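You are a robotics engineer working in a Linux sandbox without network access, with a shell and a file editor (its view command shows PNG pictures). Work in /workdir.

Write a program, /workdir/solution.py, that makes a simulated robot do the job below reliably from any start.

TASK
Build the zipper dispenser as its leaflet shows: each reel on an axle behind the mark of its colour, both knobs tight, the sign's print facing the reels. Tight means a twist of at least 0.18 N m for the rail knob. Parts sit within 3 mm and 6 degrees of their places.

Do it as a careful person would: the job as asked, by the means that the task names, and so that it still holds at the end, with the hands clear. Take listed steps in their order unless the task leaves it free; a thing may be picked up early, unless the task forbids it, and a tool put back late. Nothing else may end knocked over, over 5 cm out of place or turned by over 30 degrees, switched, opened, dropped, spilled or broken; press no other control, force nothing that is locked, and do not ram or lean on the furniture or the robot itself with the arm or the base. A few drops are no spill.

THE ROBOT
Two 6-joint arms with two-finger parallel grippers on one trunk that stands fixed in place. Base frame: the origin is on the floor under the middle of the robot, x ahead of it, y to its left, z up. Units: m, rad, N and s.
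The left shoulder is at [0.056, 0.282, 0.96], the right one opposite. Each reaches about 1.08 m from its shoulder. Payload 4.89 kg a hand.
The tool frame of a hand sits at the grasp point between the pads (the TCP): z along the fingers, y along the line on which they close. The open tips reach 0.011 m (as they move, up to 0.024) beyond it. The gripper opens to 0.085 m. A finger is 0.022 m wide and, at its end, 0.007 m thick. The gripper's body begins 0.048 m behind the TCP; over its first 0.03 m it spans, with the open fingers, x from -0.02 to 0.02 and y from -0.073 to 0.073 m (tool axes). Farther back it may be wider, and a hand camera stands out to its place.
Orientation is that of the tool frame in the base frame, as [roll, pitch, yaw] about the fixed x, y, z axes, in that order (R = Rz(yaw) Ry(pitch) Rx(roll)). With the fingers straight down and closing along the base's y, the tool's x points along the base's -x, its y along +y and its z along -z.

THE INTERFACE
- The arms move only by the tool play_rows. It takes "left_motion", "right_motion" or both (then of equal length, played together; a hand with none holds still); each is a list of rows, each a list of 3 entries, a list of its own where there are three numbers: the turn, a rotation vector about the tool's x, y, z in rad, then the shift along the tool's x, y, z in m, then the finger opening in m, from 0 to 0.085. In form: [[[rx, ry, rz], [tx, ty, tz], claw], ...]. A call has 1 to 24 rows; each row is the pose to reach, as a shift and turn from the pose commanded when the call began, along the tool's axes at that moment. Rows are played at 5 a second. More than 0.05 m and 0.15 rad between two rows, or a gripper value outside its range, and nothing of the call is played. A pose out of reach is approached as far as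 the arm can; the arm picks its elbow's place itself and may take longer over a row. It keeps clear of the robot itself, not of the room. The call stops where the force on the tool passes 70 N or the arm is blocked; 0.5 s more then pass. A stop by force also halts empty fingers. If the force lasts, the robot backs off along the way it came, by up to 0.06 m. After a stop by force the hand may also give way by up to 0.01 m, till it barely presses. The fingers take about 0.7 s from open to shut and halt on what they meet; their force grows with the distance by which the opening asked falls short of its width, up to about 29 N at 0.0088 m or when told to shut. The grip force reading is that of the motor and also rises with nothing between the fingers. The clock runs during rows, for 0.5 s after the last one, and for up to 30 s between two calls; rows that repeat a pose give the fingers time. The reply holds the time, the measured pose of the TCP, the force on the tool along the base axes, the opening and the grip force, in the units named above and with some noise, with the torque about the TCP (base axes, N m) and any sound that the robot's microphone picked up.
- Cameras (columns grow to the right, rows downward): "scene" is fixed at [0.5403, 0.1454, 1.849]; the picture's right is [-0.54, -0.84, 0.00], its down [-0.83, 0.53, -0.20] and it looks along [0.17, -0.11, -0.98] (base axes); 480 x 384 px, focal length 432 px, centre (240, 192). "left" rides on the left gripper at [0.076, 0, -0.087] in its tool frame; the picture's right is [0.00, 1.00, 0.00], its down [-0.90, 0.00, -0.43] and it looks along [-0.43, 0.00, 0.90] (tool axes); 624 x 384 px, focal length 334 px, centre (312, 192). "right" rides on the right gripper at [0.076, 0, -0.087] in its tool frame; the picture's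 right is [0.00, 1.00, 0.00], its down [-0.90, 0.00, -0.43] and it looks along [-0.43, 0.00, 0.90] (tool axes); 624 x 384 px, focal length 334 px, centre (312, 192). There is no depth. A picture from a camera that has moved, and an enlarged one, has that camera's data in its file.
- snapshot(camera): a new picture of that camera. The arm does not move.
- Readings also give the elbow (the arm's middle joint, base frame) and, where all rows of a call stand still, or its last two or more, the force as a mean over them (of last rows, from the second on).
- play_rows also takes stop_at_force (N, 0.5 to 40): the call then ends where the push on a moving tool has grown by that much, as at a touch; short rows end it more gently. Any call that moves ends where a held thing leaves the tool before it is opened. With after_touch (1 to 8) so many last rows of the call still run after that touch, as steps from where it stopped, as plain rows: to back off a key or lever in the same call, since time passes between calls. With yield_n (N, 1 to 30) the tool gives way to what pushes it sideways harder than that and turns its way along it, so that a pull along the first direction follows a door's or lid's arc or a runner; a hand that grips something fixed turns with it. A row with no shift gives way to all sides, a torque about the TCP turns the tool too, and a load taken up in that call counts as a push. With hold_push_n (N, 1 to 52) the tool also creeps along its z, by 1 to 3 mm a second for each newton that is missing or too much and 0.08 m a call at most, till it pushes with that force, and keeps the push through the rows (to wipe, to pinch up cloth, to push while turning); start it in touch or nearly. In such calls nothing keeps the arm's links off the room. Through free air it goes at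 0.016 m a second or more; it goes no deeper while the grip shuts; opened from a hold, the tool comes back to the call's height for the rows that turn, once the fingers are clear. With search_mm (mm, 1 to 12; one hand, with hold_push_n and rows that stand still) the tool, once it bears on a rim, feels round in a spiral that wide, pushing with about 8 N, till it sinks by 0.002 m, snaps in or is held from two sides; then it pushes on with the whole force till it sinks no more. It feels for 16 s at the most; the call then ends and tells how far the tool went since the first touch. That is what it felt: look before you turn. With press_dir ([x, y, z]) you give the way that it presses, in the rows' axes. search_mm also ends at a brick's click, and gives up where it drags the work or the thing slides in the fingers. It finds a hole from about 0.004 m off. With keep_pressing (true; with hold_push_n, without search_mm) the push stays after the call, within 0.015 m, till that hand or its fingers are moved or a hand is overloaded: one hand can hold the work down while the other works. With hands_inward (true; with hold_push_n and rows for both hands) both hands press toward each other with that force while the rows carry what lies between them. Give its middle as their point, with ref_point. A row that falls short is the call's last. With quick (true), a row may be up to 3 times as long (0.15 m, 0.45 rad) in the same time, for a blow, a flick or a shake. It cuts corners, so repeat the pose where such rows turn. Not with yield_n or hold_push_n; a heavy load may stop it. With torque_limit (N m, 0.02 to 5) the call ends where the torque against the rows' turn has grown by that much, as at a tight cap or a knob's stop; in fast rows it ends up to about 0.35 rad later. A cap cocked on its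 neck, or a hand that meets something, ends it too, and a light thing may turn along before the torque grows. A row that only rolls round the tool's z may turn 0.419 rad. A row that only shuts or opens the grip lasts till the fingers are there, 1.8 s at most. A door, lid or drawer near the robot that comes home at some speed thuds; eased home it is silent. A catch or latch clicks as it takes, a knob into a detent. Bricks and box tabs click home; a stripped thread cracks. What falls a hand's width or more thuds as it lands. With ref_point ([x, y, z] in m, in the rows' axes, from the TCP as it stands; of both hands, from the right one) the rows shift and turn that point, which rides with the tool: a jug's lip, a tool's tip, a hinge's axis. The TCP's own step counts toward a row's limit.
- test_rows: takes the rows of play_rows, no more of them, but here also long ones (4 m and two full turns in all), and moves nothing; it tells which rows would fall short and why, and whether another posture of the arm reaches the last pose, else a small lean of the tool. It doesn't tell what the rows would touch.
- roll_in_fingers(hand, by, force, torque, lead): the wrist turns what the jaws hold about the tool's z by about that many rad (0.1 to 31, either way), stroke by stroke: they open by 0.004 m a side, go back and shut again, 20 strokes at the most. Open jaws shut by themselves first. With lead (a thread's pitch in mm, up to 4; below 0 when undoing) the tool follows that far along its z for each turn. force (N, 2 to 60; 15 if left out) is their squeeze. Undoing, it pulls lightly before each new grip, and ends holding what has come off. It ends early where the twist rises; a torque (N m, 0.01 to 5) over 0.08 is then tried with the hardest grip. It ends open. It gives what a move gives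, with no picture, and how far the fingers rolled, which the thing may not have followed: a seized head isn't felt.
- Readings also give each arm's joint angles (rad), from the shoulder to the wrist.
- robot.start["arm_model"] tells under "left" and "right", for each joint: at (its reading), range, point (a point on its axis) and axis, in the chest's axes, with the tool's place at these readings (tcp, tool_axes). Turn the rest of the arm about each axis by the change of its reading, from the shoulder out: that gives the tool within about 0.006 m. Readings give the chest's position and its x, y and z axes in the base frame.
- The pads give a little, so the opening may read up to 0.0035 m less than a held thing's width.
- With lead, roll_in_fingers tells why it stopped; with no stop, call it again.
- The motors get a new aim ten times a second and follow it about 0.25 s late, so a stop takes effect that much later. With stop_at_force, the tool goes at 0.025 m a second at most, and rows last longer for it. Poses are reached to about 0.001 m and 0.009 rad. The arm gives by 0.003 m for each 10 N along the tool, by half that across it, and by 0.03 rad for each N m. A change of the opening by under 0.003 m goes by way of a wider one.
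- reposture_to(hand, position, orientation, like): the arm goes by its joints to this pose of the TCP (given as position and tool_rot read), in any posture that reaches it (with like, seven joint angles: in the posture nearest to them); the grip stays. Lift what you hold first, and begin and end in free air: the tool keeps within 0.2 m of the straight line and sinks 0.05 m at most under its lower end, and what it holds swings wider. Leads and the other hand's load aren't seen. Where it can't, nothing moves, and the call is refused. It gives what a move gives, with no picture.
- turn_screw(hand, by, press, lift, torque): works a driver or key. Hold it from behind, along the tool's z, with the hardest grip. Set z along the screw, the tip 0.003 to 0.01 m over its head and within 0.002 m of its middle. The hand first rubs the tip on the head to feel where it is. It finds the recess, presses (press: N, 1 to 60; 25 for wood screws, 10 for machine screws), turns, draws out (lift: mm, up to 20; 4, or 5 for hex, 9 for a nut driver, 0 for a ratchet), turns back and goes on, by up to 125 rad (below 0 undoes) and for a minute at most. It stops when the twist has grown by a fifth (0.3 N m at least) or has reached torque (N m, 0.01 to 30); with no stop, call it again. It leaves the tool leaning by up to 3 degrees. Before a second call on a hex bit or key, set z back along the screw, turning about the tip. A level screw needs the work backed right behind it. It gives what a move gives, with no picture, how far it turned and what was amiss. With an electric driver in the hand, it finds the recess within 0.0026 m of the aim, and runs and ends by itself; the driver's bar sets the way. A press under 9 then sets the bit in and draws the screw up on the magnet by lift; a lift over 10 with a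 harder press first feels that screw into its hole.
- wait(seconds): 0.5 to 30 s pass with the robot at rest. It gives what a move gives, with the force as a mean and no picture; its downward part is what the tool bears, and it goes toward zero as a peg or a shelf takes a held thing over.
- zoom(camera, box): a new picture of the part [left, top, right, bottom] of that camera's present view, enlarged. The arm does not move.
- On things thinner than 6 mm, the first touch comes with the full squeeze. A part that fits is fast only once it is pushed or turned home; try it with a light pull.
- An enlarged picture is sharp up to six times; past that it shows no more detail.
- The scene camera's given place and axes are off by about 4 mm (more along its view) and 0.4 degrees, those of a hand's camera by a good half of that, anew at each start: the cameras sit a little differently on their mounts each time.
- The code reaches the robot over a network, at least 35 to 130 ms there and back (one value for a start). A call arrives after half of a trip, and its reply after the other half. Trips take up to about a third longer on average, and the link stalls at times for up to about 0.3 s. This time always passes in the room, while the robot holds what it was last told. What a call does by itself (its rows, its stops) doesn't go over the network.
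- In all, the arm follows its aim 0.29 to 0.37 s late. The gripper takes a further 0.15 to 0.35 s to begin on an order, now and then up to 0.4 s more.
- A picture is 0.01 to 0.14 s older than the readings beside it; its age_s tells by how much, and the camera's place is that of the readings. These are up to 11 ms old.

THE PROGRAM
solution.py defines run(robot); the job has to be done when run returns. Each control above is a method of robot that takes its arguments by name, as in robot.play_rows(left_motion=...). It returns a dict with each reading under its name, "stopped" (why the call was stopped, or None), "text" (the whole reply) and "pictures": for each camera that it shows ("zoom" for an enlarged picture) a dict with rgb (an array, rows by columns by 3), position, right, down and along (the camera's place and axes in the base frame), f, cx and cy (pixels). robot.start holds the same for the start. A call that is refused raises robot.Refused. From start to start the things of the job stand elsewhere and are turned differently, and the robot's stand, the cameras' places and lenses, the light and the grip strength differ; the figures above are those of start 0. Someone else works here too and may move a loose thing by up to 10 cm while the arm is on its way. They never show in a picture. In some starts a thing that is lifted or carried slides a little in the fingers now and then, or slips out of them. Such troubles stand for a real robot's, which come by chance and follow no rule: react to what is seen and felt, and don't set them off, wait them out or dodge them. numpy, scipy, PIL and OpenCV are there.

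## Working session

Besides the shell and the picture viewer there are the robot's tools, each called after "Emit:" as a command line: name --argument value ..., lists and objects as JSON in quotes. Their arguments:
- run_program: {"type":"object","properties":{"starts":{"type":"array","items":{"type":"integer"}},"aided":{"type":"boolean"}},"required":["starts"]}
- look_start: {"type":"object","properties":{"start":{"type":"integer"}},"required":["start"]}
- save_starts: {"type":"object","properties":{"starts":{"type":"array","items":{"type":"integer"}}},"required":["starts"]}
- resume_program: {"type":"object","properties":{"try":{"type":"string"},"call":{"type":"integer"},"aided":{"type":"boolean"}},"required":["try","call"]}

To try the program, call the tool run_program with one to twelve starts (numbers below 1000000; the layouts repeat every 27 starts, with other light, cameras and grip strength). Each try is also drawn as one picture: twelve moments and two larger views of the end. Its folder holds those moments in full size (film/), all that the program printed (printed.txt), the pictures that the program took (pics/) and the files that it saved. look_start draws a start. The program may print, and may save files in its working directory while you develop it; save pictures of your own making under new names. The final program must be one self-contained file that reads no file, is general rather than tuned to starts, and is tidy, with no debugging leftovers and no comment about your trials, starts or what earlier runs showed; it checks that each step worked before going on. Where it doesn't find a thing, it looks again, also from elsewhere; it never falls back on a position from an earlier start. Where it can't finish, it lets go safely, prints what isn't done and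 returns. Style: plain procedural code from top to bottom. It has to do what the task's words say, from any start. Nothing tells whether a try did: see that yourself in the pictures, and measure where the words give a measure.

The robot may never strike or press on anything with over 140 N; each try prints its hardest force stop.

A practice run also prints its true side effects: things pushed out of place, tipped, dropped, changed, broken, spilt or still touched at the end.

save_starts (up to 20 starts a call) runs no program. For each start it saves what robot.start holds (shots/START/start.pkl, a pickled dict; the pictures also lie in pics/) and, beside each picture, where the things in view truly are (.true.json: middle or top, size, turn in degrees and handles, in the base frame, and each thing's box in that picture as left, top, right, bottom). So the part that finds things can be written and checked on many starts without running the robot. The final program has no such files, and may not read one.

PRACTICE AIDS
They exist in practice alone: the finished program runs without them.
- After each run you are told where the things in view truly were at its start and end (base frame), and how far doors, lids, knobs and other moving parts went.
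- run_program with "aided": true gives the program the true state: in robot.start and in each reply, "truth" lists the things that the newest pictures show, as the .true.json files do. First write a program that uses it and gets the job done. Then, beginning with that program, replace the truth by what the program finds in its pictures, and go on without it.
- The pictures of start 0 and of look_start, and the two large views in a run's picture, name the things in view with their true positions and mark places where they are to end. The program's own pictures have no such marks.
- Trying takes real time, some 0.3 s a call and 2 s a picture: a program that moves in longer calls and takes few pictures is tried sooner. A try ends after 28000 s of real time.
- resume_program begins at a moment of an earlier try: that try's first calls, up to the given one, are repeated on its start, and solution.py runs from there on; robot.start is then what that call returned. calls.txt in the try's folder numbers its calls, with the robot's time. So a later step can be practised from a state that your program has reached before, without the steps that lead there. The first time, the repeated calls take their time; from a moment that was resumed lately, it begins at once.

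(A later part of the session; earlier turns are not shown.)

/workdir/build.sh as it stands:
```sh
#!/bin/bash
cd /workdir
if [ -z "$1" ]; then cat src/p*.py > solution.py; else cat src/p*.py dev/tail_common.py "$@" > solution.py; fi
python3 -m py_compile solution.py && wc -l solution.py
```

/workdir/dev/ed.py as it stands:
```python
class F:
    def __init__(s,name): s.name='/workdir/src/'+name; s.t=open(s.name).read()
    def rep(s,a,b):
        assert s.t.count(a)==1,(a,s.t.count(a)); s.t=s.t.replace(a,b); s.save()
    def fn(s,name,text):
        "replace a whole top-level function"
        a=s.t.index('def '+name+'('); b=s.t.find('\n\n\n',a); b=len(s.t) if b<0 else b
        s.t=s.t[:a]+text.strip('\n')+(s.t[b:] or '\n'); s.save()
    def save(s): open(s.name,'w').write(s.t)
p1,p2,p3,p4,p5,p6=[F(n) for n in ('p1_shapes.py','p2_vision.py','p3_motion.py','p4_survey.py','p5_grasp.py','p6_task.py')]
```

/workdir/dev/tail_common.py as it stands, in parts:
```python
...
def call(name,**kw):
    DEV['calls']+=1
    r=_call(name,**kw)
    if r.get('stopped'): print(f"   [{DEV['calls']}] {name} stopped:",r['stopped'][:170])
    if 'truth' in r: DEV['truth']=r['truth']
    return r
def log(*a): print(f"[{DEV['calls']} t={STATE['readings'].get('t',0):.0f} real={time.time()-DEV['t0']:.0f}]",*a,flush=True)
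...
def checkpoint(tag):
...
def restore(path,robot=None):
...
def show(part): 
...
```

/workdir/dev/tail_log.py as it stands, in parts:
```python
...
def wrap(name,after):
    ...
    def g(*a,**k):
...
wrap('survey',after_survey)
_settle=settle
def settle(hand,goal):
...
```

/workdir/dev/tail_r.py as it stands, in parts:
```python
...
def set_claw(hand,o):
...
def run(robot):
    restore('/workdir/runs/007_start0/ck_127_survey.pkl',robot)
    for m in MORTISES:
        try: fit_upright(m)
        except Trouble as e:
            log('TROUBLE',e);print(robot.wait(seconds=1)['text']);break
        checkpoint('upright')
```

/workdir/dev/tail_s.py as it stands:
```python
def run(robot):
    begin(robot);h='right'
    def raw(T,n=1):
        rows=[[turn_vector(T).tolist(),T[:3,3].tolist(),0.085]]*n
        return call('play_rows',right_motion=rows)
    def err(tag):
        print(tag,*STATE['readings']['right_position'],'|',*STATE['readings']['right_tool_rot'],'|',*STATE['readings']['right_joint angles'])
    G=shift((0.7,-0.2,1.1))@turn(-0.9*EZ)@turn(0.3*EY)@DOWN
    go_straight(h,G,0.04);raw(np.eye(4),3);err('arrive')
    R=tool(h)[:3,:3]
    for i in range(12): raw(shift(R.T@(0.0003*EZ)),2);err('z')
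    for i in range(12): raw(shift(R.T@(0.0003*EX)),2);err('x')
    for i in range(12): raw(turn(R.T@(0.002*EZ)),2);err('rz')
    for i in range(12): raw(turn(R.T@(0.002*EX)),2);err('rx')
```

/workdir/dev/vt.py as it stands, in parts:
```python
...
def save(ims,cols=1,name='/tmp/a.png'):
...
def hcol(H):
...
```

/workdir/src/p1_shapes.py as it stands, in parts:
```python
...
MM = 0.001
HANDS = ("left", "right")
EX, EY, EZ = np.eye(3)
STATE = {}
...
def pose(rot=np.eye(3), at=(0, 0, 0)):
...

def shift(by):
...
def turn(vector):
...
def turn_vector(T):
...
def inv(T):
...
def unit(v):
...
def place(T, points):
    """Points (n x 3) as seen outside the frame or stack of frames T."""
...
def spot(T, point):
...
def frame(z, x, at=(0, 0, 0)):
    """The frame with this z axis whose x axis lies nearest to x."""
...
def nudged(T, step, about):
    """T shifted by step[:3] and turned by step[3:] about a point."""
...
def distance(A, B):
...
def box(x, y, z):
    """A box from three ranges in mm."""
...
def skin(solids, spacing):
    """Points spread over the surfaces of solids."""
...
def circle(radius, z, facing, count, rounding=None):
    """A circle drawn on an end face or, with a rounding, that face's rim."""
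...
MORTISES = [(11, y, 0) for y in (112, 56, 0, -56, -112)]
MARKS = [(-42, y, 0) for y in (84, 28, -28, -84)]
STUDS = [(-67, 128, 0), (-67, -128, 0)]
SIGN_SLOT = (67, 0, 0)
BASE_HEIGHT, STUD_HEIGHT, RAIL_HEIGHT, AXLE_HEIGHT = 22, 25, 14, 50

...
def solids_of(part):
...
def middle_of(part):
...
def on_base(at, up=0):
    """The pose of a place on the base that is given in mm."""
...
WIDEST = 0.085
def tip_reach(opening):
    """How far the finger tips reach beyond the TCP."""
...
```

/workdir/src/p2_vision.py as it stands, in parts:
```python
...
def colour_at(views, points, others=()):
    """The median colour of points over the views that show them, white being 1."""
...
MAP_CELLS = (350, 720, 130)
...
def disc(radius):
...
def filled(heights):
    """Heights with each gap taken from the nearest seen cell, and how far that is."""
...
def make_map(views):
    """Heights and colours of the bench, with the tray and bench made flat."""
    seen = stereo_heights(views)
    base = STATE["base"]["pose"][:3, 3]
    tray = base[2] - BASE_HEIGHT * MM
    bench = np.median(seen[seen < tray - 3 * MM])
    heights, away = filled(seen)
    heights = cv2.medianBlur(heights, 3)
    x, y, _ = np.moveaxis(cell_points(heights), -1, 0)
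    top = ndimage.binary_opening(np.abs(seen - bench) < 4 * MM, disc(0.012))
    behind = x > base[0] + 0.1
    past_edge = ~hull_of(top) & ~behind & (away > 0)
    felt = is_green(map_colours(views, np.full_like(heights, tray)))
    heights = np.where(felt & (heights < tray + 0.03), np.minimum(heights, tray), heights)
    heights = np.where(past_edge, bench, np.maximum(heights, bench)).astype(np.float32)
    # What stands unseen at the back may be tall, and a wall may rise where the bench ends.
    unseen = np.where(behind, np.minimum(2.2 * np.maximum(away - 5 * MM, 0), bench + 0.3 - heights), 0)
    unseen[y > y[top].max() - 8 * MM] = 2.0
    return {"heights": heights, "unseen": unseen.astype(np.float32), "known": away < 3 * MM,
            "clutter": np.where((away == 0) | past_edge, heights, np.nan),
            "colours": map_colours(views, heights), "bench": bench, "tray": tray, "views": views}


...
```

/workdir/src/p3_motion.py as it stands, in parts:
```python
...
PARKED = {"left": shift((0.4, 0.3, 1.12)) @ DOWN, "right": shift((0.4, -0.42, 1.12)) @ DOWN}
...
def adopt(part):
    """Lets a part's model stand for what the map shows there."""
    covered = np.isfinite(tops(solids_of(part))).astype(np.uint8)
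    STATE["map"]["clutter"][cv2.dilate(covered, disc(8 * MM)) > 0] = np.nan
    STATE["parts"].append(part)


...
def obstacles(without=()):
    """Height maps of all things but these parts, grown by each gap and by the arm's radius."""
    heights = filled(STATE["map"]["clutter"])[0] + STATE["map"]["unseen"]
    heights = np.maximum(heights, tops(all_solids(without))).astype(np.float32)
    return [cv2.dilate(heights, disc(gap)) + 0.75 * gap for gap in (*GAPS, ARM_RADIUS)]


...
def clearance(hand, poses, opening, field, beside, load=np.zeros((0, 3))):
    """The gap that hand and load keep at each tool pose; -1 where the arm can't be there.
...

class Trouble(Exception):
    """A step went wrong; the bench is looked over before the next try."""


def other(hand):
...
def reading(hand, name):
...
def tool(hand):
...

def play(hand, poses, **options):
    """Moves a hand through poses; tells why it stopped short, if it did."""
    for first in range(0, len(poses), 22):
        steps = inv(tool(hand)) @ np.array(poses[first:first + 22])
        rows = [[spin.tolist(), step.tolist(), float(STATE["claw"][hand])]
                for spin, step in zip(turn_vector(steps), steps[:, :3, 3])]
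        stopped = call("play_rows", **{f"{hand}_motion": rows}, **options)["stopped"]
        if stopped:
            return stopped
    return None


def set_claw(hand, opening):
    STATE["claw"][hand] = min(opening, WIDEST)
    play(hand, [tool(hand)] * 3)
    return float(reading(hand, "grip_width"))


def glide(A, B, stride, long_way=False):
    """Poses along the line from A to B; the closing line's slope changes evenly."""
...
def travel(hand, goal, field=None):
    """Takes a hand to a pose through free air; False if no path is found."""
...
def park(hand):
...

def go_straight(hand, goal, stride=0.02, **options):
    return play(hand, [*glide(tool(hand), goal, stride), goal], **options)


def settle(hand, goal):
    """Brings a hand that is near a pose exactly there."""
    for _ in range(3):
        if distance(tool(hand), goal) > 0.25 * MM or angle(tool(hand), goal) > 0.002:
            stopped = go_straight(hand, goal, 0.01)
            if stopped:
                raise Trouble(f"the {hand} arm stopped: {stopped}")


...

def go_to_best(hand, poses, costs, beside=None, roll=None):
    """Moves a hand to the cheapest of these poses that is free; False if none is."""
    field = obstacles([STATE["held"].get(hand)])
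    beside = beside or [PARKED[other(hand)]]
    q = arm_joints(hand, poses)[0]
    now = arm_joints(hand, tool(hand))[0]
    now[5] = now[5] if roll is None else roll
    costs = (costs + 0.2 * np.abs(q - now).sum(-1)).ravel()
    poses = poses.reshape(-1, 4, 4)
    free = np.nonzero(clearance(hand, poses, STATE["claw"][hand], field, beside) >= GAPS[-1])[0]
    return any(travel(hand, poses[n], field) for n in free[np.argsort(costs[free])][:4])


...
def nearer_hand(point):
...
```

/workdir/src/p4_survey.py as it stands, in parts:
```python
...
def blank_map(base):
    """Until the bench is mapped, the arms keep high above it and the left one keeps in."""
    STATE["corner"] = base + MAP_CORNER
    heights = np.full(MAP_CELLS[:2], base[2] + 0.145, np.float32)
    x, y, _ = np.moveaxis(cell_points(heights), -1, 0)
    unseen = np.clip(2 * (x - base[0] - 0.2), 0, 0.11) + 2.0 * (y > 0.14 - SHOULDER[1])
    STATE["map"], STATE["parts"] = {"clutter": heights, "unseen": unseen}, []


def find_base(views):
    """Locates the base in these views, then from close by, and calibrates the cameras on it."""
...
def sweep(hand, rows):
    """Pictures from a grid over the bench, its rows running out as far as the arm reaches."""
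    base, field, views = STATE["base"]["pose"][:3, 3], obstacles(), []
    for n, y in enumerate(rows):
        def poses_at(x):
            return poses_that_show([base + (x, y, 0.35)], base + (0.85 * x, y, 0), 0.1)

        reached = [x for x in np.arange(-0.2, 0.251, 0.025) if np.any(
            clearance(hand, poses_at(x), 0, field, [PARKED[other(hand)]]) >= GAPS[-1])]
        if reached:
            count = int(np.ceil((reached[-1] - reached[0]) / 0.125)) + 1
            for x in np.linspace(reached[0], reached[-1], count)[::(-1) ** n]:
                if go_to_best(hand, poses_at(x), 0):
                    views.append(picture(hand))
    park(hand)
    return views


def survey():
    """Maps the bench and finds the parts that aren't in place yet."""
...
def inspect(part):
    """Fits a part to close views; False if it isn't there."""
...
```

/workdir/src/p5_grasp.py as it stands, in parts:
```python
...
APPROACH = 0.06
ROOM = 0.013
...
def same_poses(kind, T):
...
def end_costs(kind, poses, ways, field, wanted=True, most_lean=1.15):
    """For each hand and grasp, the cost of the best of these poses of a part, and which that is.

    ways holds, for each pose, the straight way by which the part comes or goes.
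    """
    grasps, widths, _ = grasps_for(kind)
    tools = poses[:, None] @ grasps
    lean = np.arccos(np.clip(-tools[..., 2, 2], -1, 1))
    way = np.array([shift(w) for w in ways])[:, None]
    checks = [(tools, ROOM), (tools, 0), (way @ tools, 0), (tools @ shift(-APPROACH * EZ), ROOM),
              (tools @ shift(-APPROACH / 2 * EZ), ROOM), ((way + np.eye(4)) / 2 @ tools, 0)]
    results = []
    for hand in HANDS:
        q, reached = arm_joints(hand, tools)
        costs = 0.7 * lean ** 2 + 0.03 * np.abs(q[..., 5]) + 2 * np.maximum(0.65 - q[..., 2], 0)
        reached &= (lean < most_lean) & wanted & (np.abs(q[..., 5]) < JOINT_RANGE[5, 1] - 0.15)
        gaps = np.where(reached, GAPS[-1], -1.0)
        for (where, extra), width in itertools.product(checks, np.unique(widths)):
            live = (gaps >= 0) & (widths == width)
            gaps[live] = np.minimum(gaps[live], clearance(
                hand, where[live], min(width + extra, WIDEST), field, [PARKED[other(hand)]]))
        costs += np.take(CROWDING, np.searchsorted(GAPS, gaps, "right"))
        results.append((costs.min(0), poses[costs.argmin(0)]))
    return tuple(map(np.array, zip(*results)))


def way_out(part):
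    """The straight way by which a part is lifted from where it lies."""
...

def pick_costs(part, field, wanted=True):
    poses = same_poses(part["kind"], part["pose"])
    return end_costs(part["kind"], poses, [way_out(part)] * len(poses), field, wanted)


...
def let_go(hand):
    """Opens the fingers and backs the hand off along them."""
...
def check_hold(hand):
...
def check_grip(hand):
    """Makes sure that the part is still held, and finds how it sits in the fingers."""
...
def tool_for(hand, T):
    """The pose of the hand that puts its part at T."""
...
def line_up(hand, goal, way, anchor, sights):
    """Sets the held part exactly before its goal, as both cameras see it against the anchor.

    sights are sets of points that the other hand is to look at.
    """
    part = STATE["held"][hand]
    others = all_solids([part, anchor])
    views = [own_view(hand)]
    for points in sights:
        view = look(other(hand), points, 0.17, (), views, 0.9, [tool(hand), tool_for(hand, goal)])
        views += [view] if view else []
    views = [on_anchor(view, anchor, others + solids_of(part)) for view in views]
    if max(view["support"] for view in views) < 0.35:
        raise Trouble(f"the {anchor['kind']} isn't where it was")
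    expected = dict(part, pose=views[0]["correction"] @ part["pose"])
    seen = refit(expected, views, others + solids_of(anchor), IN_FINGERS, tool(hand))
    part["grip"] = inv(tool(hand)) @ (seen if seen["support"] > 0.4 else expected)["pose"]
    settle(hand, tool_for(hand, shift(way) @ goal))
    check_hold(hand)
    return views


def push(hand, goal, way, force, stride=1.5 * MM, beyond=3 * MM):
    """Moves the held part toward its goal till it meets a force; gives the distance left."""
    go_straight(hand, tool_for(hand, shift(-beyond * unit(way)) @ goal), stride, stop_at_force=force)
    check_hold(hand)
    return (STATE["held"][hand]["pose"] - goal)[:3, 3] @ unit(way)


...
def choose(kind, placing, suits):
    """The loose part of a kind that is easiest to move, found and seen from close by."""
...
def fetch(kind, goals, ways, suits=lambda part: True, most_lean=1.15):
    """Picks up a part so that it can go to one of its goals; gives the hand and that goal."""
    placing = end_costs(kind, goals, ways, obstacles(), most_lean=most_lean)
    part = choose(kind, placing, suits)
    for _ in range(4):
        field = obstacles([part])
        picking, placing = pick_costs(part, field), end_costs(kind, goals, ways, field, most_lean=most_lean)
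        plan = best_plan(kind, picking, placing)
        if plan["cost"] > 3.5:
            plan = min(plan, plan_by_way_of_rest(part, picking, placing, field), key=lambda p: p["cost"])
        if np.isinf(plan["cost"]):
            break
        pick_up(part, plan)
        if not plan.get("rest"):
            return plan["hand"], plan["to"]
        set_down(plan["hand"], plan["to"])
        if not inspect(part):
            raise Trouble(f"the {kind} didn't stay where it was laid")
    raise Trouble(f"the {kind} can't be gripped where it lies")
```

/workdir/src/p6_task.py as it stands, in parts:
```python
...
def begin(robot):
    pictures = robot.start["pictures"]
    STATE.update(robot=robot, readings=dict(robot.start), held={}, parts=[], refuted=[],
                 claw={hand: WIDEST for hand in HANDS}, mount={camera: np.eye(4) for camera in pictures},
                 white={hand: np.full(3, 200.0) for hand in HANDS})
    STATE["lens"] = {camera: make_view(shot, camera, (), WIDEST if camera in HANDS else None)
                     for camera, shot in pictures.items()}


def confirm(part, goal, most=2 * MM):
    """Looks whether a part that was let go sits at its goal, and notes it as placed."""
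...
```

```bash
cd /workdir; ls pics | head; ls runs/001_start0 runs/001_start0/pics | head -60; ls runs/009_start0 | head -80; cat runs/009_start0/printed.txt | tail -70
```

```text
runs/001_start0:
calls.txt
film
film.png
pics
printed.txt
solution.py
z0.png
z1.png
z2.png
z3.png
z4.png
z5.png
z6.png
z7.png

runs/001_start0/pics:
000_left.json
000_left.png
000_right.json
000_right.png
000_scene.json
000_scene.png
001_zoom.json
001_zoom.png
002_zoom.json
002_zoom.png
003_zoom.json
003_zoom.png
004_zoom.json
004_zoom.png
005_zoom.json
005_zoom.png
006_zoom.json
006_zoom.png
007_zoom.json
007_zoom.png
008_zoom.json
008_zoom.png
calls.txt
ck_160_upright.pkl
ck_194_upright.pkl
ck_228_upright.pkl
ck_264_upright.pkl
film
film.png
o0132_inspect_upright.jpg
o0142_check_grip_upright.jpg
o0144_check_grip_upright.jpg
o0151_line_up_upright.jpg
o0160_confirm_upright.jpg
o0164_inspect_upright.jpg
o0175_check_grip_upright.jpg
o0178_check_grip_upright.jpg
o0185_line_up_upright.jpg
o0194_confirm_upright.jpg
o0198_inspect_upright.jpg
o0209_check_grip_upright.jpg
o0212_check_grip_upright.jpg
o0219_line_up_upright.jpg
o0228_confirm_upright.jpg
o0232_inspect_upright.jpg
o0245_check_grip_upright.jpg
o0248_check_grip_upright.jpg
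o0255_line_up_upright.jpg
o0264_confirm_upright.jpg
o0271_inspect_upright.jpg
pics
printed.txt
solution.py
v160_1.pkl
v160_2.pkl
v194_3.pkl
v194_4.pkl
v228_5.pkl
v228_6.pkl
v264_7.pkl
v264_8.pkl
[164 t=272 real=59] plan right cost 0.55 w 50  z pick [  1.4 -25.6 -96.7] z place [ -0.   25.9 -96.6] tcp in part [ 0.   4.5 50.9] to [813.6 128.2 770.9]
[166 t=278 real=63]   claw right 63.0 -> 63.1 0.1
[171 t=285 real=67]   settle calls 3 [-0.1 -0.1 -0.6] [-3.9 -6.2  0.3]
[173 t=291 real=70]   claw right 0 -> 49.8 29.1
[175 t=293 real=73]  refit check_grip upright sup 0.82 moved [-0.2  0.4  0.4] [ 0.1 -0.4 -0.1] anchor []
[175 t=293 real=73]  picked, width 49.8 force [ 1.   0.4 -0.5]
[178 t=302 real=80]  refit check_grip upright sup 0.82 moved [-0.6  0.6  0.5] [-0.1  1.2  0.2] anchor []
[181 t=306 real=82]   settle calls 3 [-0.9  0.3  0.1] [ 4.3 -0.8 -3.5]
[185 t=311 real=88]  refit line_up upright sup 0.69 moved [ 0.7  1.2 -1.4] [-0.  -0.4 -0.4] anchor [('r', 0.83, array([ 1.3, -0.6,  0.8])), ('l', 0.88, array([ 0.2, -0.1,  0.3]))]
[188 t=315 real=90]   settle calls 3 [0.6 0.  0.1] [-3.  -1.8  2.9]
[189 t=319 real=95] left 0.5348832878736564 [-1.8 -0.7  4.6] [-50.  30.  30.]
[190 t=322 real=99] left 0.3766835505174292 [-3.2  1.3 14.4] [-10.  80. -40.]
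[191 t=324 real=101]   claw right 63.0 -> 63.1 0.1
[194 t=327 real=103]  refit confirm upright sup 0.74 moved [-0.1 -0.3  0.1] [-0.   0.2  1.2] anchor [('l', 0.92, array([-0.4,  0.3,  0.4])), ('r', 0.9, array([ 1. , -0.3,  0.7]))]
[194 t=327 real=103] checkpoint upright
[198 t=336 real=110] inspect True upright [ 722.2 -367.5  777.2] tilt 0.2 yaw 147.2 sup 0.77 cpu 0.6
[198 t=336 real=111] plan right cost 0.33 w 50  z pick [-14.  -21.4 -96.7] z place [ -0.   25.9 -96.6] tcp in part [ 0.  -1.9 53.2] to [813.6  72.2 770.9]
[200 t=341 real=113]   claw right 63.0 -> 63.1 0.0
[205 t=348 real=118]   settle calls 3 [ 0.3 -0.2 -0.1] [ 5.  -1.7 -0.1]
[207 t=354 real=121]   claw right 0 -> 50.0 29.5
[209 t=356 real=123]  refit check_grip upright sup 0.67 moved [-0.3  1.1  0.7] [0.3 0.1 0.1] anchor []
[209 t=356 real=123]  picked, width 50.0 force [ 0.1 -0.6 -0.5]
[212 t=364 real=130]  refit check_grip upright sup 0.74 moved [-0.7  0.2  0.1] [0.3 0.4 0. ] anchor []
[215 t=367 real=132]   settle calls 3 [ 0.2  0.2 -0.6] [ 0.2  0.6 -2.3]
[219 t=376 real=141]  refit line_up upright sup 0.77 moved [ 0.9  0.2 -0.8] [-0.2 -0.3 -0.4] anchor [('r', 0.86, array([-0.6, -0.5,  0.9])), ('l', 0.86, array([-1. ,  0.2,  0.3]))]
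[222 t=379 real=144]   settle calls 3 [-0.  -0.3  0.4] [ 1.3  4.1 -6.1]
[223 t=384 real=150] left 0.30759071779541036 [1.8 1.  3.3] [110.   0. -10.]
[224 t=386 real=155] left 0.31030314716950574 [-1.4  0.1 15.2] [  0. 150. -40.]
[225 t=388 real=157]   claw right 63.0 -> 63.0 0.0
[228 t=391 real=159]  refit confirm upright sup 0.82 moved [-0.1  0.5 -0.1] [-0.4 -0.1  0.2] anchor [('l', 0.82, array([-0.6,  0.7, -0.1])), ('r', 0.9, array([-0.5, -0.6,  0.7]))]
[228 t=391 real=159] checkpoint upright
[232 t=400 real=166] inspect True upright [ 646.8 -321.1  784.5] tilt 0.2 yaw 69.2 sup 0.83 cpu 0.7
[232 t=400 real=166] plan left cost 2.95 w 24  z pick [-30.9 -80.9 -50.1] z place [ 86.6  -0.  -50. ] tcp in part [-18.8  -0.   66.8] to [813.6  16.2 770.9]
[235 t=409 real=170]   claw left 37.0 -> 37.1 0.0
[241 t=421 real=178]   settle calls 3 [0.3 0.4 0.6] [ 6.2 -3.6 -6.6]
[243 t=427 real=181]   claw left 0 -> 24.1 28.8
[245 t=429 real=185]  refit check_grip upright sup 0.78 moved [-0.5  0.1  0.8] [ 0.1  2.5 -0.1] anchor []
[245 t=429 real=185]  picked, width 24.1 force [-0.3  0.8 -0.9]
[248 t=436 real=192]  refit check_grip upright sup 0.74 moved [-0.3 -0.3 -0.6] [-0.1 -2.9 -0.1] anchor []
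[251 t=440 real=195]   settle calls 3 [0.1 0.6 1.3] [ 4.6 -0.8  4.5]
[255 t=448 real=202]  refit line_up upright sup 0.86 moved [ 0.5 -0.3 -1.1] [-0.6  0.4 -0.3] anchor [('l', 0.8, array([ 0.1, -0.1,  0.3])), ('r', 0.89, array([ 1. , -0.4,  0.7]))]
[258 t=451 real=205]   settle calls 3 [ 0.8 -0.2 -0.7] [ 6.9 -4.3 -2.3]
[259 t=456 real=211] left 0.40148024781190583 [1.  2.3 6.3] [ 60. -20.  30.]
[260 t=459 real=216] left 0.07874144375150237 [ 1.1  3.8 15.8] [ 160. -260.   40.]
[261 t=461 real=218]   claw left 37.0 -> 37.2 0.1
[264 t=463 real=221]  refit confirm upright sup 0.86 moved [-0.2  0.3 -0.1] [-0.3 -0.1  0.4] anchor [('l', 0.85, array([-0.5, -0.2,  0.1])), ('r', 0.88, array([0.9, 0.1, 0.6]))]
[264 t=463 real=221] checkpoint upright
[271 t=482 real=235] inspect True upright [936.9 -92.1 776.4] tilt 0.3 yaw 72.2 sup 0.76 cpu 1.0
[271 t=482 real=238] TROUBLE the upright can't be gripped where it lies
t: 487.4
left_position: [0.3982, 0.2997, 1.1185]
left_tool_rot: [-3.141, 0.005, 3.142]
left_ft_force: [0.8, -0.4, 0.1]
left_mean force: [-0.1, 0.14, -0.27]
left_moment: [-0.03, 0.02, 0.01]
left_grip_width: 0.0372
left_finger_force: 0.0
left_joint angles: [-0.042, -0.387, 0.0, 1.941, 1.56, 1.571, -0.042]
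left_elbow: [-0.0966, 0.4065, 1.3536]
right_position: [0.8551, 0.0055, 0.877]
right_tool_rot: [2.478, -0.717, -0.096]
right_ft_force: [0.3, -0.5, 0.8]
right_mean force: [-0.05, -0.22, 0.11]
right_moment: [0.04, -0.03, 0.01]
right_grip_width: 0.063
right_finger_force: 0.0
right_joint angles: [0.559, 1.269, 0.0, 0.485, 1.815, 2.505, -2.262]
right_elbow: [0.3994, -0.1991, 1.0865]
chest position: [0.0, 0.0001, 0.9599]
chest axes: [[1.0, 0.0, 0.0], [0.0, 1.0, 0.0], [0.0, 0.0, 1.0]]
```

```bash
cd /workdir; python3 mont.py /tmp/a.png 3 1 runs/001_start0/z?.png; cat mont.py; ls runs/003_start0 runs/005_start0 runs/006_start0 | head -60
```

```text
import sys
from PIL import Image
def mont(files,out,cols=2,scale=1.0):
    ims=[Image.open(f).convert('RGB') for f in files]
    ims=[i.resize((int(i.width*scale),int(i.height*scale)),Image.LANCZOS) for i in ims]
    w=max(i.width for i in ims);h=max(i.height for i in ims)
    rows=(len(ims)+cols-1)//cols
    M=Image.new('RGB',(w*cols,h*rows))
    for k,i in enumerate(ims): M.paste(i,((k%cols)*w,(k//cols)*h))
    M.save(out)
if __name__=='__main__':
    mont(sys.argv[4:],sys.argv[1],int(sys.argv[2]),float(sys.argv[3]))
runs/003_start0:
calls.txt
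film
film.png
pics
printed.txt
solution.py

runs/005_start0:
calls.txt
film
film.png
pics
printed.txt
shots.pkl
solution.py

runs/006_start0:
calls.txt
film
film.png
pics
printed.txt
solution.py
```

View /tmp/a.png

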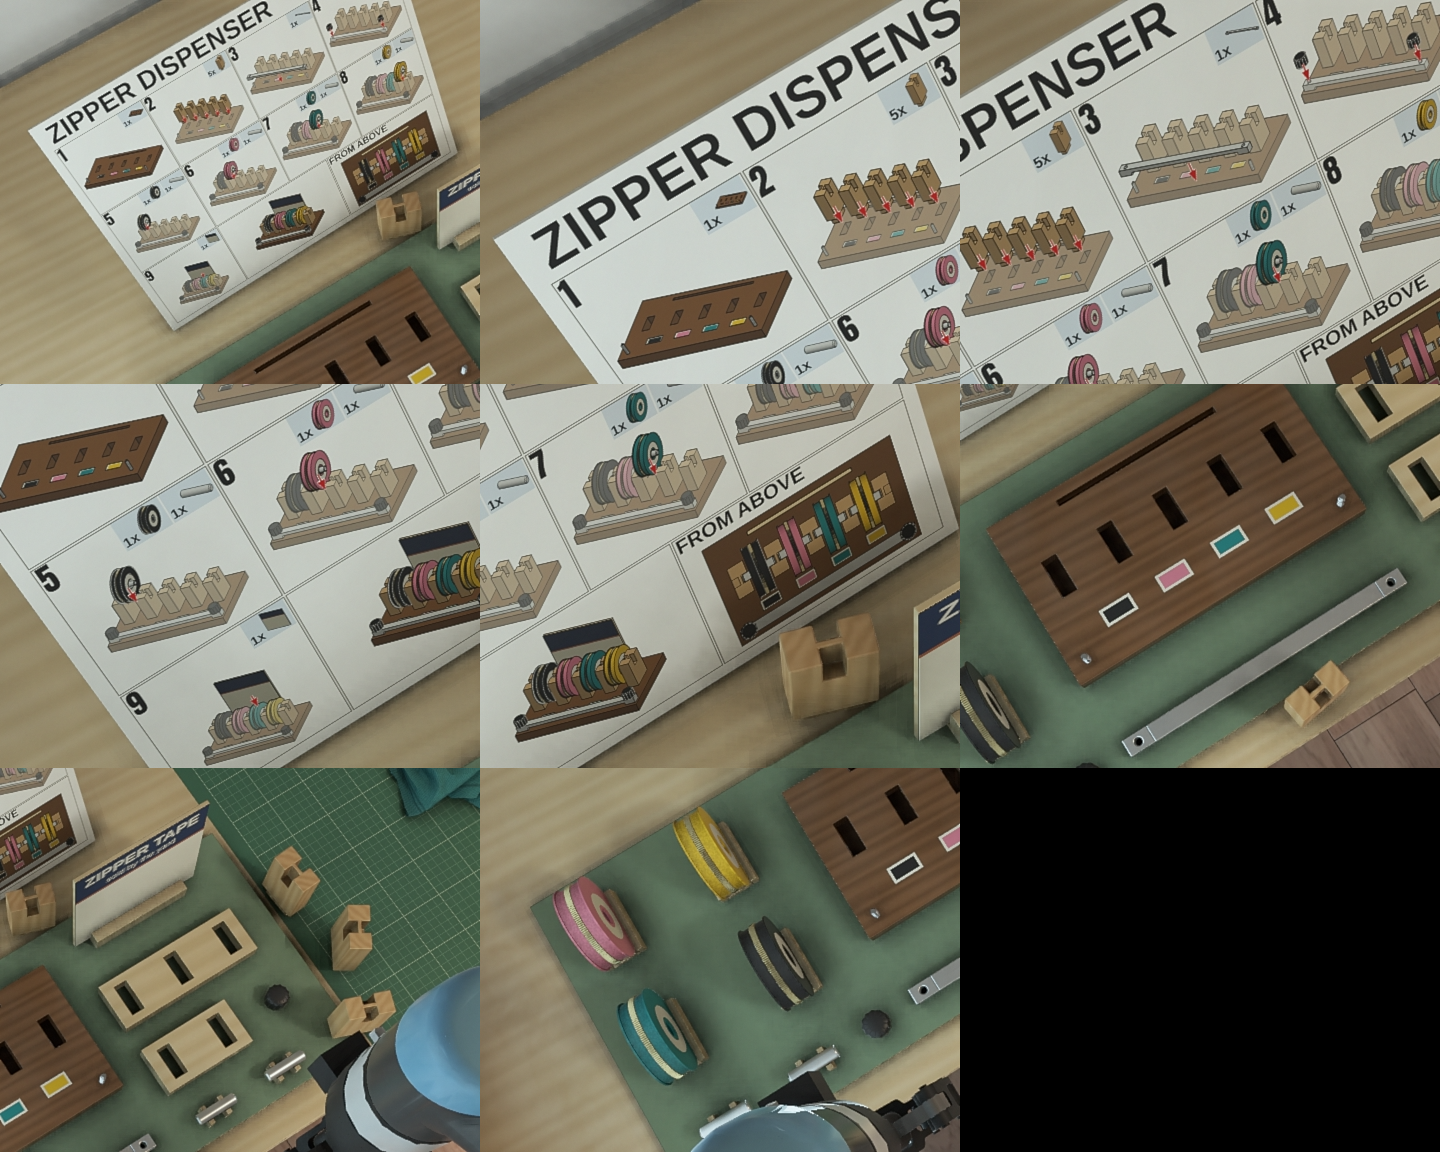

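```bash
cd /workdir; cp -r src /tmp/src_bak1; cat > /tmp/e.py <<'EOF'
exec(open('/workdir/dev/ed.py').read())
p3.fn('play','''
def play(hand, poses, **options):
    """Moves a hand through poses; tells why it stopped short, if it did."""
    for first in range(0, len(poses), 22):
        batch = np.array(poses[first:first + 22])
        steps = inv(STATE["aim"][hand]) @ batch
        rows = [[spin.tolist(), step.tolist(), float(STATE["claw"][hand])]
                for spin, step in zip(turn_vector(steps), steps[:, :3, 3])]
        stopped = call("play_rows", **{f"{hand}_motion": rows}, **options)["stopped"]
        # Rows count from the commanded pose, which lies within a motor step of the measured one.
        now = tool(hand)
        aim = batch[distance(batch, now).argmin() if stopped else -1]
        off = np.r_[(aim - now)[:3, 3], turn_vector(aim @ inv(now))]
        STATE["aim"][hand] = nudged(now, 0.85 * np.clip(off, -MOTOR_STEP, MOTOR_STEP), now[:3, 3])
        if stopped:
            return stopped
    return None
''')
p3.rep('''class Trouble(Exception):''','''MOTOR_STEP = np.repeat([0.7 * MM, 0.0053], 3)


class Trouble(Exception):''')
p3.rep('''    play(hand, [tool(hand)] * 3)
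''','''    play(hand, [STATE["aim"][hand]] * 3)
''')
p3.fn('go_straight','''
def go_straight(hand, goal, stride=0.02, **options):
    return play(hand, [*glide(STATE["aim"][hand], goal, stride), goal], **options)
''')
p3.fn('settle','''
def settle(hand, goal):
    """Brings a hand that is near a pose exactly there."""
    stopped = go_straight(hand, goal, 0.01)
    if stopped:
        raise Trouble(f"the {hand} arm stopped: {stopped}")
''')
p3.rep('''    heights = filled(STATE["map"]["clutter"])[0] + STATE["map"]["unseen"]
''','''    seen = STATE["map"]["clutter"]
    specks = seen - cv2.morphologyEx(np.nan_to_num(seen), cv2.MORPH_OPEN, disc(4 * MM)) > 0.012
    heights = filled(np.where(specks & STATE["map"]["fringe"], np.nan, seen))[0] + STATE["map"]["unseen"]
''')
p3.rep('''    STATE["parts"].append(part)
''','''    STATE["map"]["fringe"] |= cv2.dilate(covered, disc(20 * MM)) > 0
    STATE["parts"].append(part)
''')
p2.rep('''"clutter": np.where((away == 0) | past_edge, heights, np.nan),''','''"clutter": np.where((away == 0) | past_edge, heights, np.nan), "fringe": np.zeros_like(felt),''')
p4.rep('''{"clutter": heights, "unseen": unseen}, []''','''{"clutter": heights, "unseen": unseen, "fringe": False}, []''')
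p4.rep('np.arange(-0.2, 0.251, 0.025)','np.arange(-0.25, 0.251, 0.025)')
p3.rep('''    costs = (costs + 0.2 * np.abs(q - now).sum(-1)).ravel()
''','''    costs = (costs + 0.2 * np.abs(q - now).sum(-1) + strain(q)).ravel()
''')
p3.rep('''def go_to_best(''','''def strain(q):
    """A cost for postures near the arm's limits, in which its readings are less exact."""
    return 2 * np.maximum(0.75 - q[..., 2], 0) + np.maximum(np.abs(q[..., 4] - np.pi / 2) - 0.7, 0)


def go_to_best(''')
p5.rep('''+ 2 * np.maximum(0.65 - q[..., 2], 0)''','''+ strain(q)''')
EOF
python3 /tmp/e.py
cat > /tmp/t.py <<'EOF'
exec(open('/workdir/dev/vt.py').read())
restore('/workdir/runs/007_start0/ck_127_survey.pkl')
M=STATE['map']
M['fringe']=np.zeros(MAP_CELLS[:2],bool)
P=STATE['parts'];STATE['parts']=[]
for p in P: adopt(p)
print(M['bench'],M['tray'])
t=time.time();F=obstacles();print(time.time()-t)
parts=STATE['parts'];F0=obstacles(parts)
save([cv2.resize(hcol(x),None,fx=2,fy=2,interpolation=0) for x in (F[0],F0[0])],1)
EOF
python3 /tmp/t.py
```

```text
0.74010587 0.7489365308468878
0.08394241333007812
```

View /tmp/a.png

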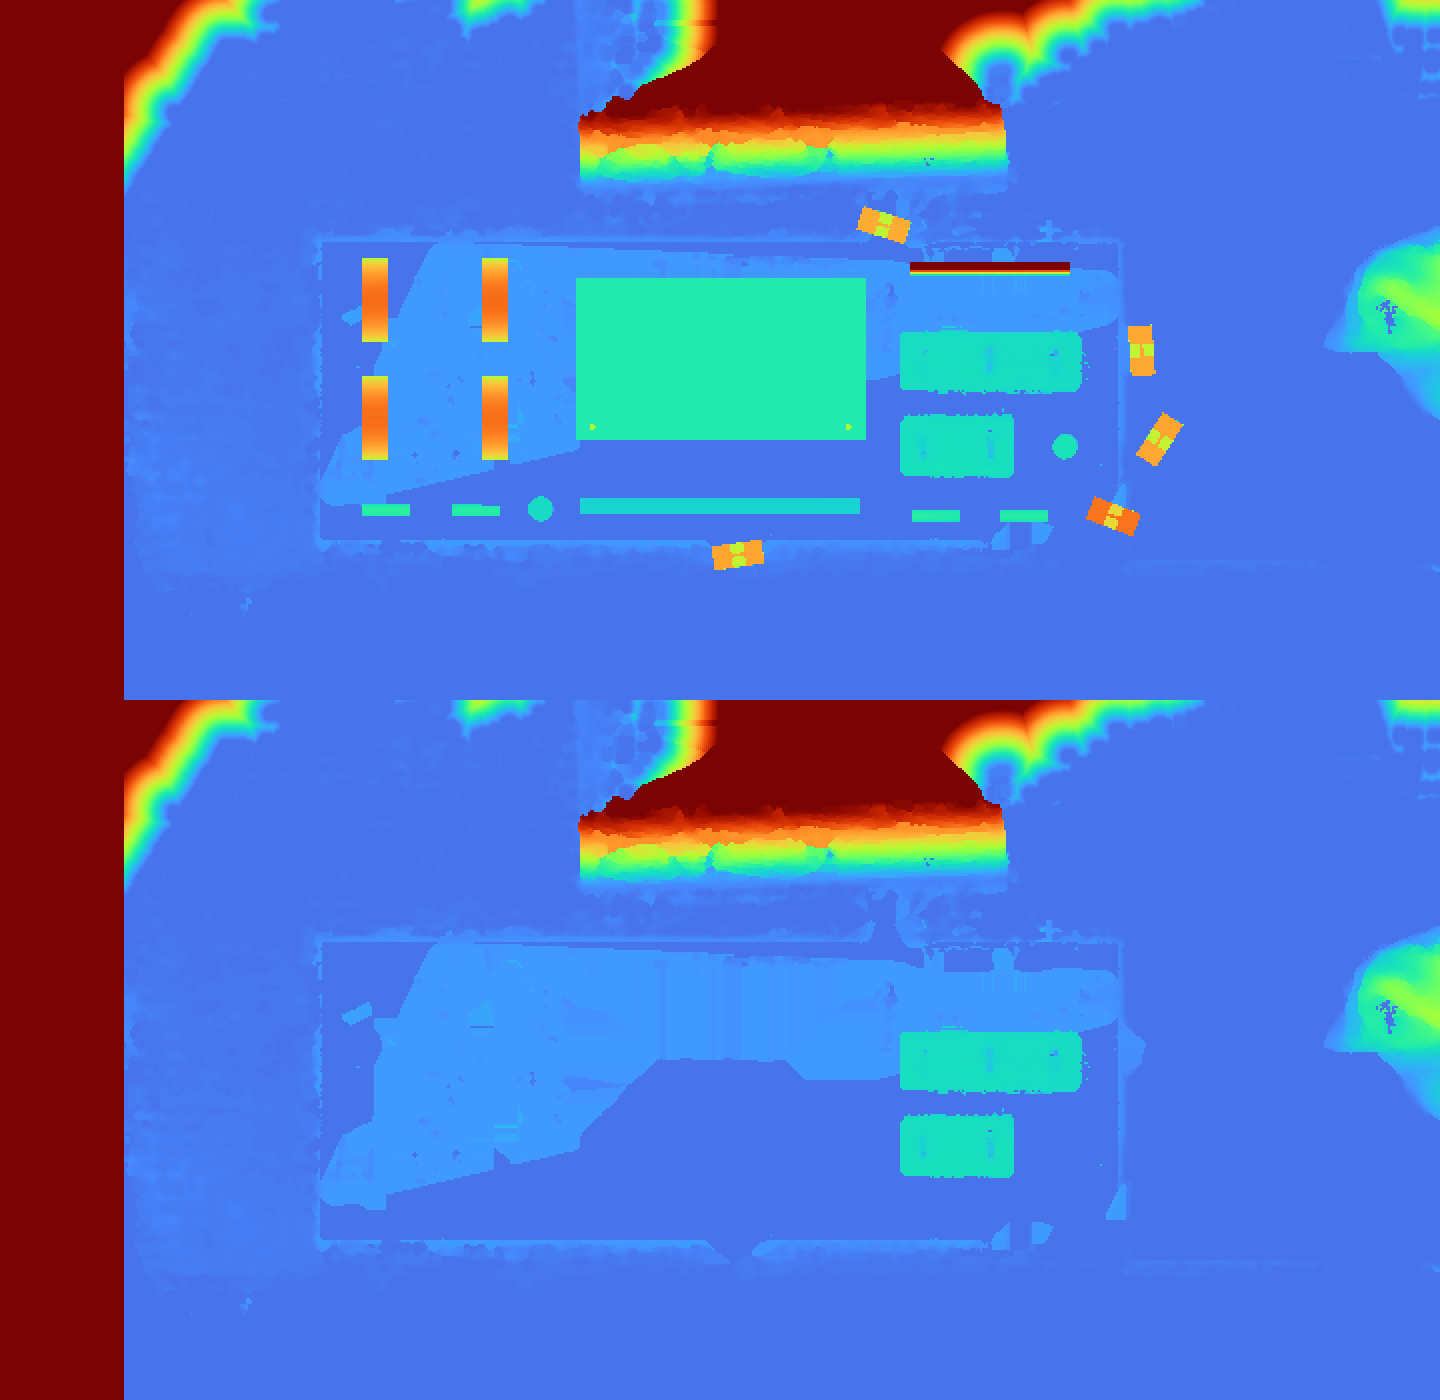

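```bash
cd /workdir; cat > /tmp/e.py <<'EOF'
exec(open('/workdir/dev/ed.py').read())
p5.fn('carry','''
def slide(hand, T, stride, **options):
    """Shifts the held part to the place of T without turning the hand."""
    lever = (STATE["held"][hand]["pose"] - tool(hand))[:3, 3]
    return go_straight(hand, pose(STATE["aim"][hand][:3, :3], T[:3, 3] - lever), stride, **options)


def carry(hand, goal, way):
    """Brings the held part to where its straight way to the goal begins."""
    short_of = shift(way + 0.015 * unit(way)) @ goal
    if not travel(hand, tool_for(hand, short_of)):
        raise Trouble(f"there is no way for the {STATE['held'][hand]['kind']}")
    check_grip(hand)
    settle(hand, tool_for(hand, short_of))
    slide(hand, shift(way) @ goal, 0.004, stop_at_force=4)
''')
p5.rep('''    settle(hand, tool_for(hand, shift(way) @ goal))
    check_hold(hand)
    return views
''','''    settle(hand, tool_for(hand, shift(way) @ goal))
    slide(hand, shift(way) @ goal, 0.01)
    check_hold(hand)
''')
p5.rep('''    go_straight(hand, tool_for(hand, shift(-beyond * unit(way)) @ goal), stride, stop_at_force=force)
''','''    slide(hand, shift(-beyond * unit(way)) @ goal, stride, stop_at_force=force)
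''')
p6.rep('''                 claw={hand: WIDEST for hand in HANDS}, mount''','''                 claw={hand: WIDEST for hand in HANDS}, mount''')
p6.rep('''    STATE["lens"] = {''','''    STATE["aim"] = {hand: tool(hand) for hand in HANDS}
    STATE["lens"] = {''')
p6.fn('fit_upright','''
def region(T, x, y, z):
    """Points over a box (mm) in the frame T."""
    return place(T, skin([box(x, y, z)], 0.015))


def insert(hand, goal, way, anchor, sights, force, short=0.0, beyond=3 * MM):
    """Lines the held part up and pushes it along its way, till no more than short is left."""
    carry(hand, goal, way)
    for _ in range(3):
        line_up(hand, goal, way, anchor, sights)
        left = push(hand, goal, way, force, beyond=beyond)
        if left < short + 2 * MM:
            return
        slide(hand, shift(way) @ goal, 0.004)
    raise Trouble(f"the {STATE['held'][hand]['kind']} doesn't go in")


def fit_upright(mortise):
    goals, way = same_poses("upright", on_base(mortise)), 0.022 * EZ
    hand, goal = fetch("upright", goals, [way] * len(goals))
    part = STATE["held"][hand]
    insert(hand, goal, way, STATE["base"], [region(goal, (-18, 18), (-7, 7), (4, 50))], 8)
    push(hand, goal, way, 15, 1 * MM, 6 * MM)
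    let_go(hand)
    confirm(part, goal)


def fit_rail():
    goals, way = same_poses("rail", on_base(np.mean(STUDS, 0))), (STUD_HEIGHT + 6) * MM * EZ
    hand, goal = fetch("rail", goals, [way] * len(goals))
    part = STATE["held"][hand]
    ends = [region(on_base(stud), (-9, 9), (-13, 13), (15, 46)) for stud in STUDS]
    insert(hand, goal, way, STATE["base"], ends, 5)
    let_go(hand)
    confirm(part, goal)


def fit_knob(stud):
    goals, way = same_poses("knob", on_base(stud, RAIL_HEIGHT)), (STUD_HEIGHT - RAIL_HEIGHT + 7) * MM * EZ
    hand, goal = fetch("knob", goals, [way] * len(goals), most_lean=0.05)
    part = STATE["held"][hand]
    sight = region(goal, (-13, 13), (-13, 13), (3, 22))
    insert(hand, goal, way, STATE["base"], [sight], 4, (STUD_HEIGHT - RAIL_HEIGHT) * MM)
    for _ in range(5):
        reply = call("roll_in_fingers", hand=hand, by=25, force=20, torque=0.28, lead=1.0)
        log(reply["text"])
        if reply["stopped"]:
            break
    STATE["aim"][hand] = tool(hand)
    let_go(hand)
    confirm(part, goal)


def hue(colour):
    return (colour + 0.03) / (colour + 0.03).sum()


def mark_of(reel):
    """The mark whose colour is most like the reel's tape."""
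    tape = np.vstack([circle(33, 13.5 * side, side, 36)[:, :3] for side in (1, -1)])
    colour = hue(colour_at(reel["views"], place(reel["pose"], tape), solids_of(reel)))
    return MARKS[np.linalg.norm(STATE["hues"] - colour, axis=1).argmin()]


def read_marks():
    field = np.array([(x, y, 0) for x in (-2, 0, 2) for y in (-8, -4, 0, 4, 8)]) * MM
    STATE["hues"] = np.array([hue(colour_at(STATE["base views"], place(on_base(mark), field))) for mark in MARKS])


def thread_axle(reel):
    """Pushes an axle through a reel's bore."""
    goals, length = same_poses("axle", reel["pose"]), 0.043
    hand, goal = fetch("axle", goals, length * goals[:, :3, 2])
    axle = STATE["held"][hand]
    sight = region(goal, (-8, 8), (-8, 8), (14, 40))
    insert(hand, goal, length * goal[:3, 2], reel, [sight], 2.5, 2 * MM, -1 * MM)
    let_go(hand)
    return axle


def centre_axle(reel, axle):
    """Pinches the axle's ends, so that it stands out alike on both sides of the reel."""
    length, x = 0.049, unit(np.cross(reel["pose"][:3, 2], EZ))
    middle = middle_of(reel)
    ways = [spot(turn(a * reel["pose"][:3, 2]), -EZ) for a in np.radians(np.arange(-45, 46, 15))]
    pinches = np.array([frame(z, side * x, middle + (4 * MM - tip_reach(length)) * z) for z in ways for side in (1, -1)])
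    hand, field = nearer_hand(middle), obstacles([reel, axle])
    opening = set_claw(hand, length + ROOM)
    free = clearance(hand, pinches, opening, field, [PARKED[other(hand)]]) >= 2 * MM
    park(other(hand))
    if not go_to_best(hand, pinches[free] @ shift(-APPROACH * EZ), 3 * (1 + pinches[free, 2, 2])):
        raise Trouble("there is no way to the axle's ends")
    over = STATE["aim"][hand]
    go_straight(hand, over @ shift(APPROACH * EZ), 0.005, stop_at_force=3)
    width = set_claw(hand, length - 4 * MM)
    log("pinch", width * 1000, reading(hand, "finger_force"))
    set_claw(hand, length + ROOM)
    go_straight(hand, over)


def fit_reel(mark):
    seat = on_base((MORTISES[0][0], mark[1], 0), AXLE_HEIGHT) @ turn(np.pi / 2 * EX)
    goals, way = same_poses("reel", seat), 0.028 * EZ
    reel = choose("reel", None, lambda part: mark_of(part) == mark)
    axle = thread_axle(reel)
    inspect(reel)
    centre_axle(reel, axle)
    STATE["parts"] = [part for part in STATE["parts"] if part is not axle]
    hand, goal = fetch("reel", goals, [way] * len(goals), lambda part: part is reel)
    insert(hand, goal, way, STATE["base"], [region(seat, (-8, 8), (18, 36), (-25, 25))], 3)
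    let_go(hand)
    confirm(reel, goal, 3 * MM)


def face_the_print(sign):
    """Turns the sign's pose so that its printed side, with the blue band at the top, is toward -x."""
    band = np.array([(-3, y, z) for y in range(-72, 73, 12) for z in (110, 125, 144)]) * MM
    middle = shift(0.075 * EZ)
    poses = [sign["pose"] @ middle @ turn(np.pi * axis) @ inv(middle) for axis in (0 * EZ, EX, EY, EZ)]
    hues = np.array([hue(colour_at(sign["views"], place(T, band), solids_of(sign))) for T in poses])
    blueness = np.nan_to_num(hues[:, 2] - hues[:, 0], nan=0.0)
    log("blueness", blueness * 100)
    sign["pose"] = poses[blueness.argmax()]
    return True


def fit_sign():
    goal, way = on_base(SIGN_SLOT, -SLOT_DEPTH), (SLOT_DEPTH + 6) * MM * EZ
    hand, goal = fetch("sign", goal[None], [way], face_the_print, 1.45)
    part = STATE["held"][hand]
    corners = [region(goal, (-3, 3), (y - 8, y + 8), (SLOT_DEPTH + 2, SLOT_DEPTH + 25)) for y in (76, -76)]
    insert(hand, goal, way, STATE["base"], corners, 5, beyond=8 * MM)
    let_go(hand)
    confirm(part, goal, 3 * MM)
''')
p1.rep('''BASE_HEIGHT, STUD_HEIGHT, RAIL_HEIGHT, AXLE_HEIGHT = 22, 25, 14, 50''','''BASE_HEIGHT, STUD_HEIGHT, RAIL_HEIGHT, AXLE_HEIGHT, SLOT_DEPTH = 22, 25, 14, 50, 14''')
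p5.rep('''    picking, placing = pick_costs(part, field), end_costs(''','''    picking = pick_costs(part, field, most_lean=max(most_lean, 1.15))
        placing = end_costs(''')
p5.rep('''def pick_costs(part, field, wanted=True):''','''def pick_costs(part, field, wanted=True, most_lean=1.15):''')
p5.rep('''[way_out(part)] * len(poses), field, wanted)''','''[way_out(part)] * len(poses), field, wanted, most_lean)''')
EOF
python3 /tmp/e.py
cat >> dev/tail_log.py <<'EOF'
def after_push(r,t,hand,*a,**k): log('  push left %.1f'%(r*1000),reading(hand,'ft_force'),reading(hand,'moment')*1000)
wrap('push',after_push)
EOF
python3 - <<'EOF'
s=open('/workdir/dev/tail_log.py').read()
a=s.index('_settle=settle');b=s.index('def after_push')
open('/workdir/dev/tail_log.py','w').write(s[:a]+s[b:])
EOF
cat > dev/tail_a.py <<'EOF'
def attempt(f,*a):
    log('=====',f.__name__,a)
    try: f(*a)
    except Trouble as e:
        log('TROUBLE',e)
        if STATE['held']: return False
    checkpoint(f.__name__[4:]);return True
def run(robot):
    begin(robot)
    ok=find_base(list(STATE['lens'].values()))
    log('base',ok,show(STATE['base']));read_marks();print(STATE['hues']*100)
    survey();checkpoint('survey')
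    for p in STATE['parts']:
        if p['kind']=='reel': print(middle_of(p)*1000,mark_of(p))
    for m in MORTISES:
        if not attempt(fit_upright,m): return
    attempt(fit_rail) and attempt(fit_knob,STUDS[0])
EOF
./build.sh dev/tail_log.py dev/tail_a.py
```

```text
1822 solution.py
```

Emit:
run_program --starts '[0]' --aided true

```text
start 0: the program crashed; ended at 181 s after 114 calls; force stops 0; side effects: none; picture: runs/012_start0/film.png
truly, at the start (base frame, m): slotted upright middle [0.724, -0.367, 0.781], turned 57.0 degrees; slotted upright middle [0.813, -0.349, 0.781], turned 94.0 degrees; slotted upright middle [0.938, -0.091, 0.781], turned -18.0 degrees; slotted upright middle [0.608, 0.055, 0.781], turned 8.0 degrees; slotted upright middle [0.647, -0.321, 0.79], turned 159.0 degrees; reel axle middle [0.653, 0.408, 0.767], turned 180.0 degrees; black zipper tape reel middle [0.744, 0.298, 0.791], turned 180.0 degrees; reel axle middle [0.653, 0.318, 0.767], turned 180.0 degrees; pink zipper tape reel middle [0.863, 0.418, 0.791], turned 180.0 degrees; reel axle middle [0.647, -0.142, 0.767], turned 180.0 degrees; teal zipper tape reel middle [0.745, 0.418, 0.791], turned 180.0 degrees; reel axle middle [0.647, -0.232, 0.767], turned 180.0 degrees; yellow zipper tape reel middle [0.862, 0.298, 0.791], turned 180.0 degrees; guide rail middle [0.657, 0.073, 0.756], turned -90.0 degrees; header sign middle [0.894, -0.197, 0.828], turned -90.0 degrees; rail knob middle [0.654, 0.253, 0.759], turned -90.0 degrees
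truly, at the end (base frame, m): slotted upright middle [0.724, -0.367, 0.781], turned 57.0 degrees; slotted upright middle [0.813, -0.349, 0.781], turned 94.0 degrees; slotted upright middle [0.938, -0.091, 0.781], turned -18.0 degrees; slotted upright middle [0.608, 0.055, 0.781], turned 8.0 degrees; slotted upright middle [0.647, -0.321, 0.79], turned 159.0 degrees; reel axle middle [0.653, 0.408, 0.767], turned 180.0 degrees; black zipper tape reel middle [0.744, 0.298, 0.791], turned 180.0 degrees; reel axle middle [0.653, 0.318, 0.767], turned 180.0 degrees; pink zipper tape reel middle [0.863, 0.418, 0.791], turned 180.0 degrees; reel axle middle [0.647, -0.142, 0.767], turned 180.0 degrees; teal zipper tape reel middle [0.745, 0.418, 0.791], turned 180.0 degrees; reel axle middle [0.647, -0.232, 0.767], turned 180.0 degrees; yellow zipper tape reel middle [0.862, 0.298, 0.791], turned 180.0 degrees; guide rail middle [0.657, 0.073, 0.756], turned -90.0 degrees; header sign middle [0.894, -0.197, 0.828], turned -90.0 degrees; rail knob middle [0.654, 0.253, 0.759], turned -90.0 degrees
[29 t=72 real=47] base True base [802.6  72.4 760.1] tilt 0.0 yaw 0.2 sup 0.00
[[31.9 33.1 35. ]
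 [39.6 27.8 32.6]
 [15.9 41.1 43. ]
 [46.5 41.2 12.3]]
Traceback (most recent call last):
  File "solution.py", line 1817, in run
    survey();checkpoint('survey')
    ~~~~~~^^
  File "solution.py", line 1774, in g
    t=time.process_time();r=f(*a,**k);after(r,time.process_time()-t,*a,**k);return r
                            ~^^^^^^^^
  File "solution.py", line 1214, in survey
    views = sweep("right", np.arange(-0.55, 0.01, 0.11)) + sweep("left", np.arange(0.07, 0.42, 0.11))
                                                           ~~~~~^^^^^^^^^^^^^^^^^^^^^^^^^^^^^^^^^^^^^
  File "solution.py", line 1204, in sweep
    park(hand)
    ~~~~^^^^^^
  File "solution.py", line 1074, in park
    raise Trouble(f"the {hand} arm can't get out of the way")
<run_path>.Trouble: the left arm can't get out of the way
```

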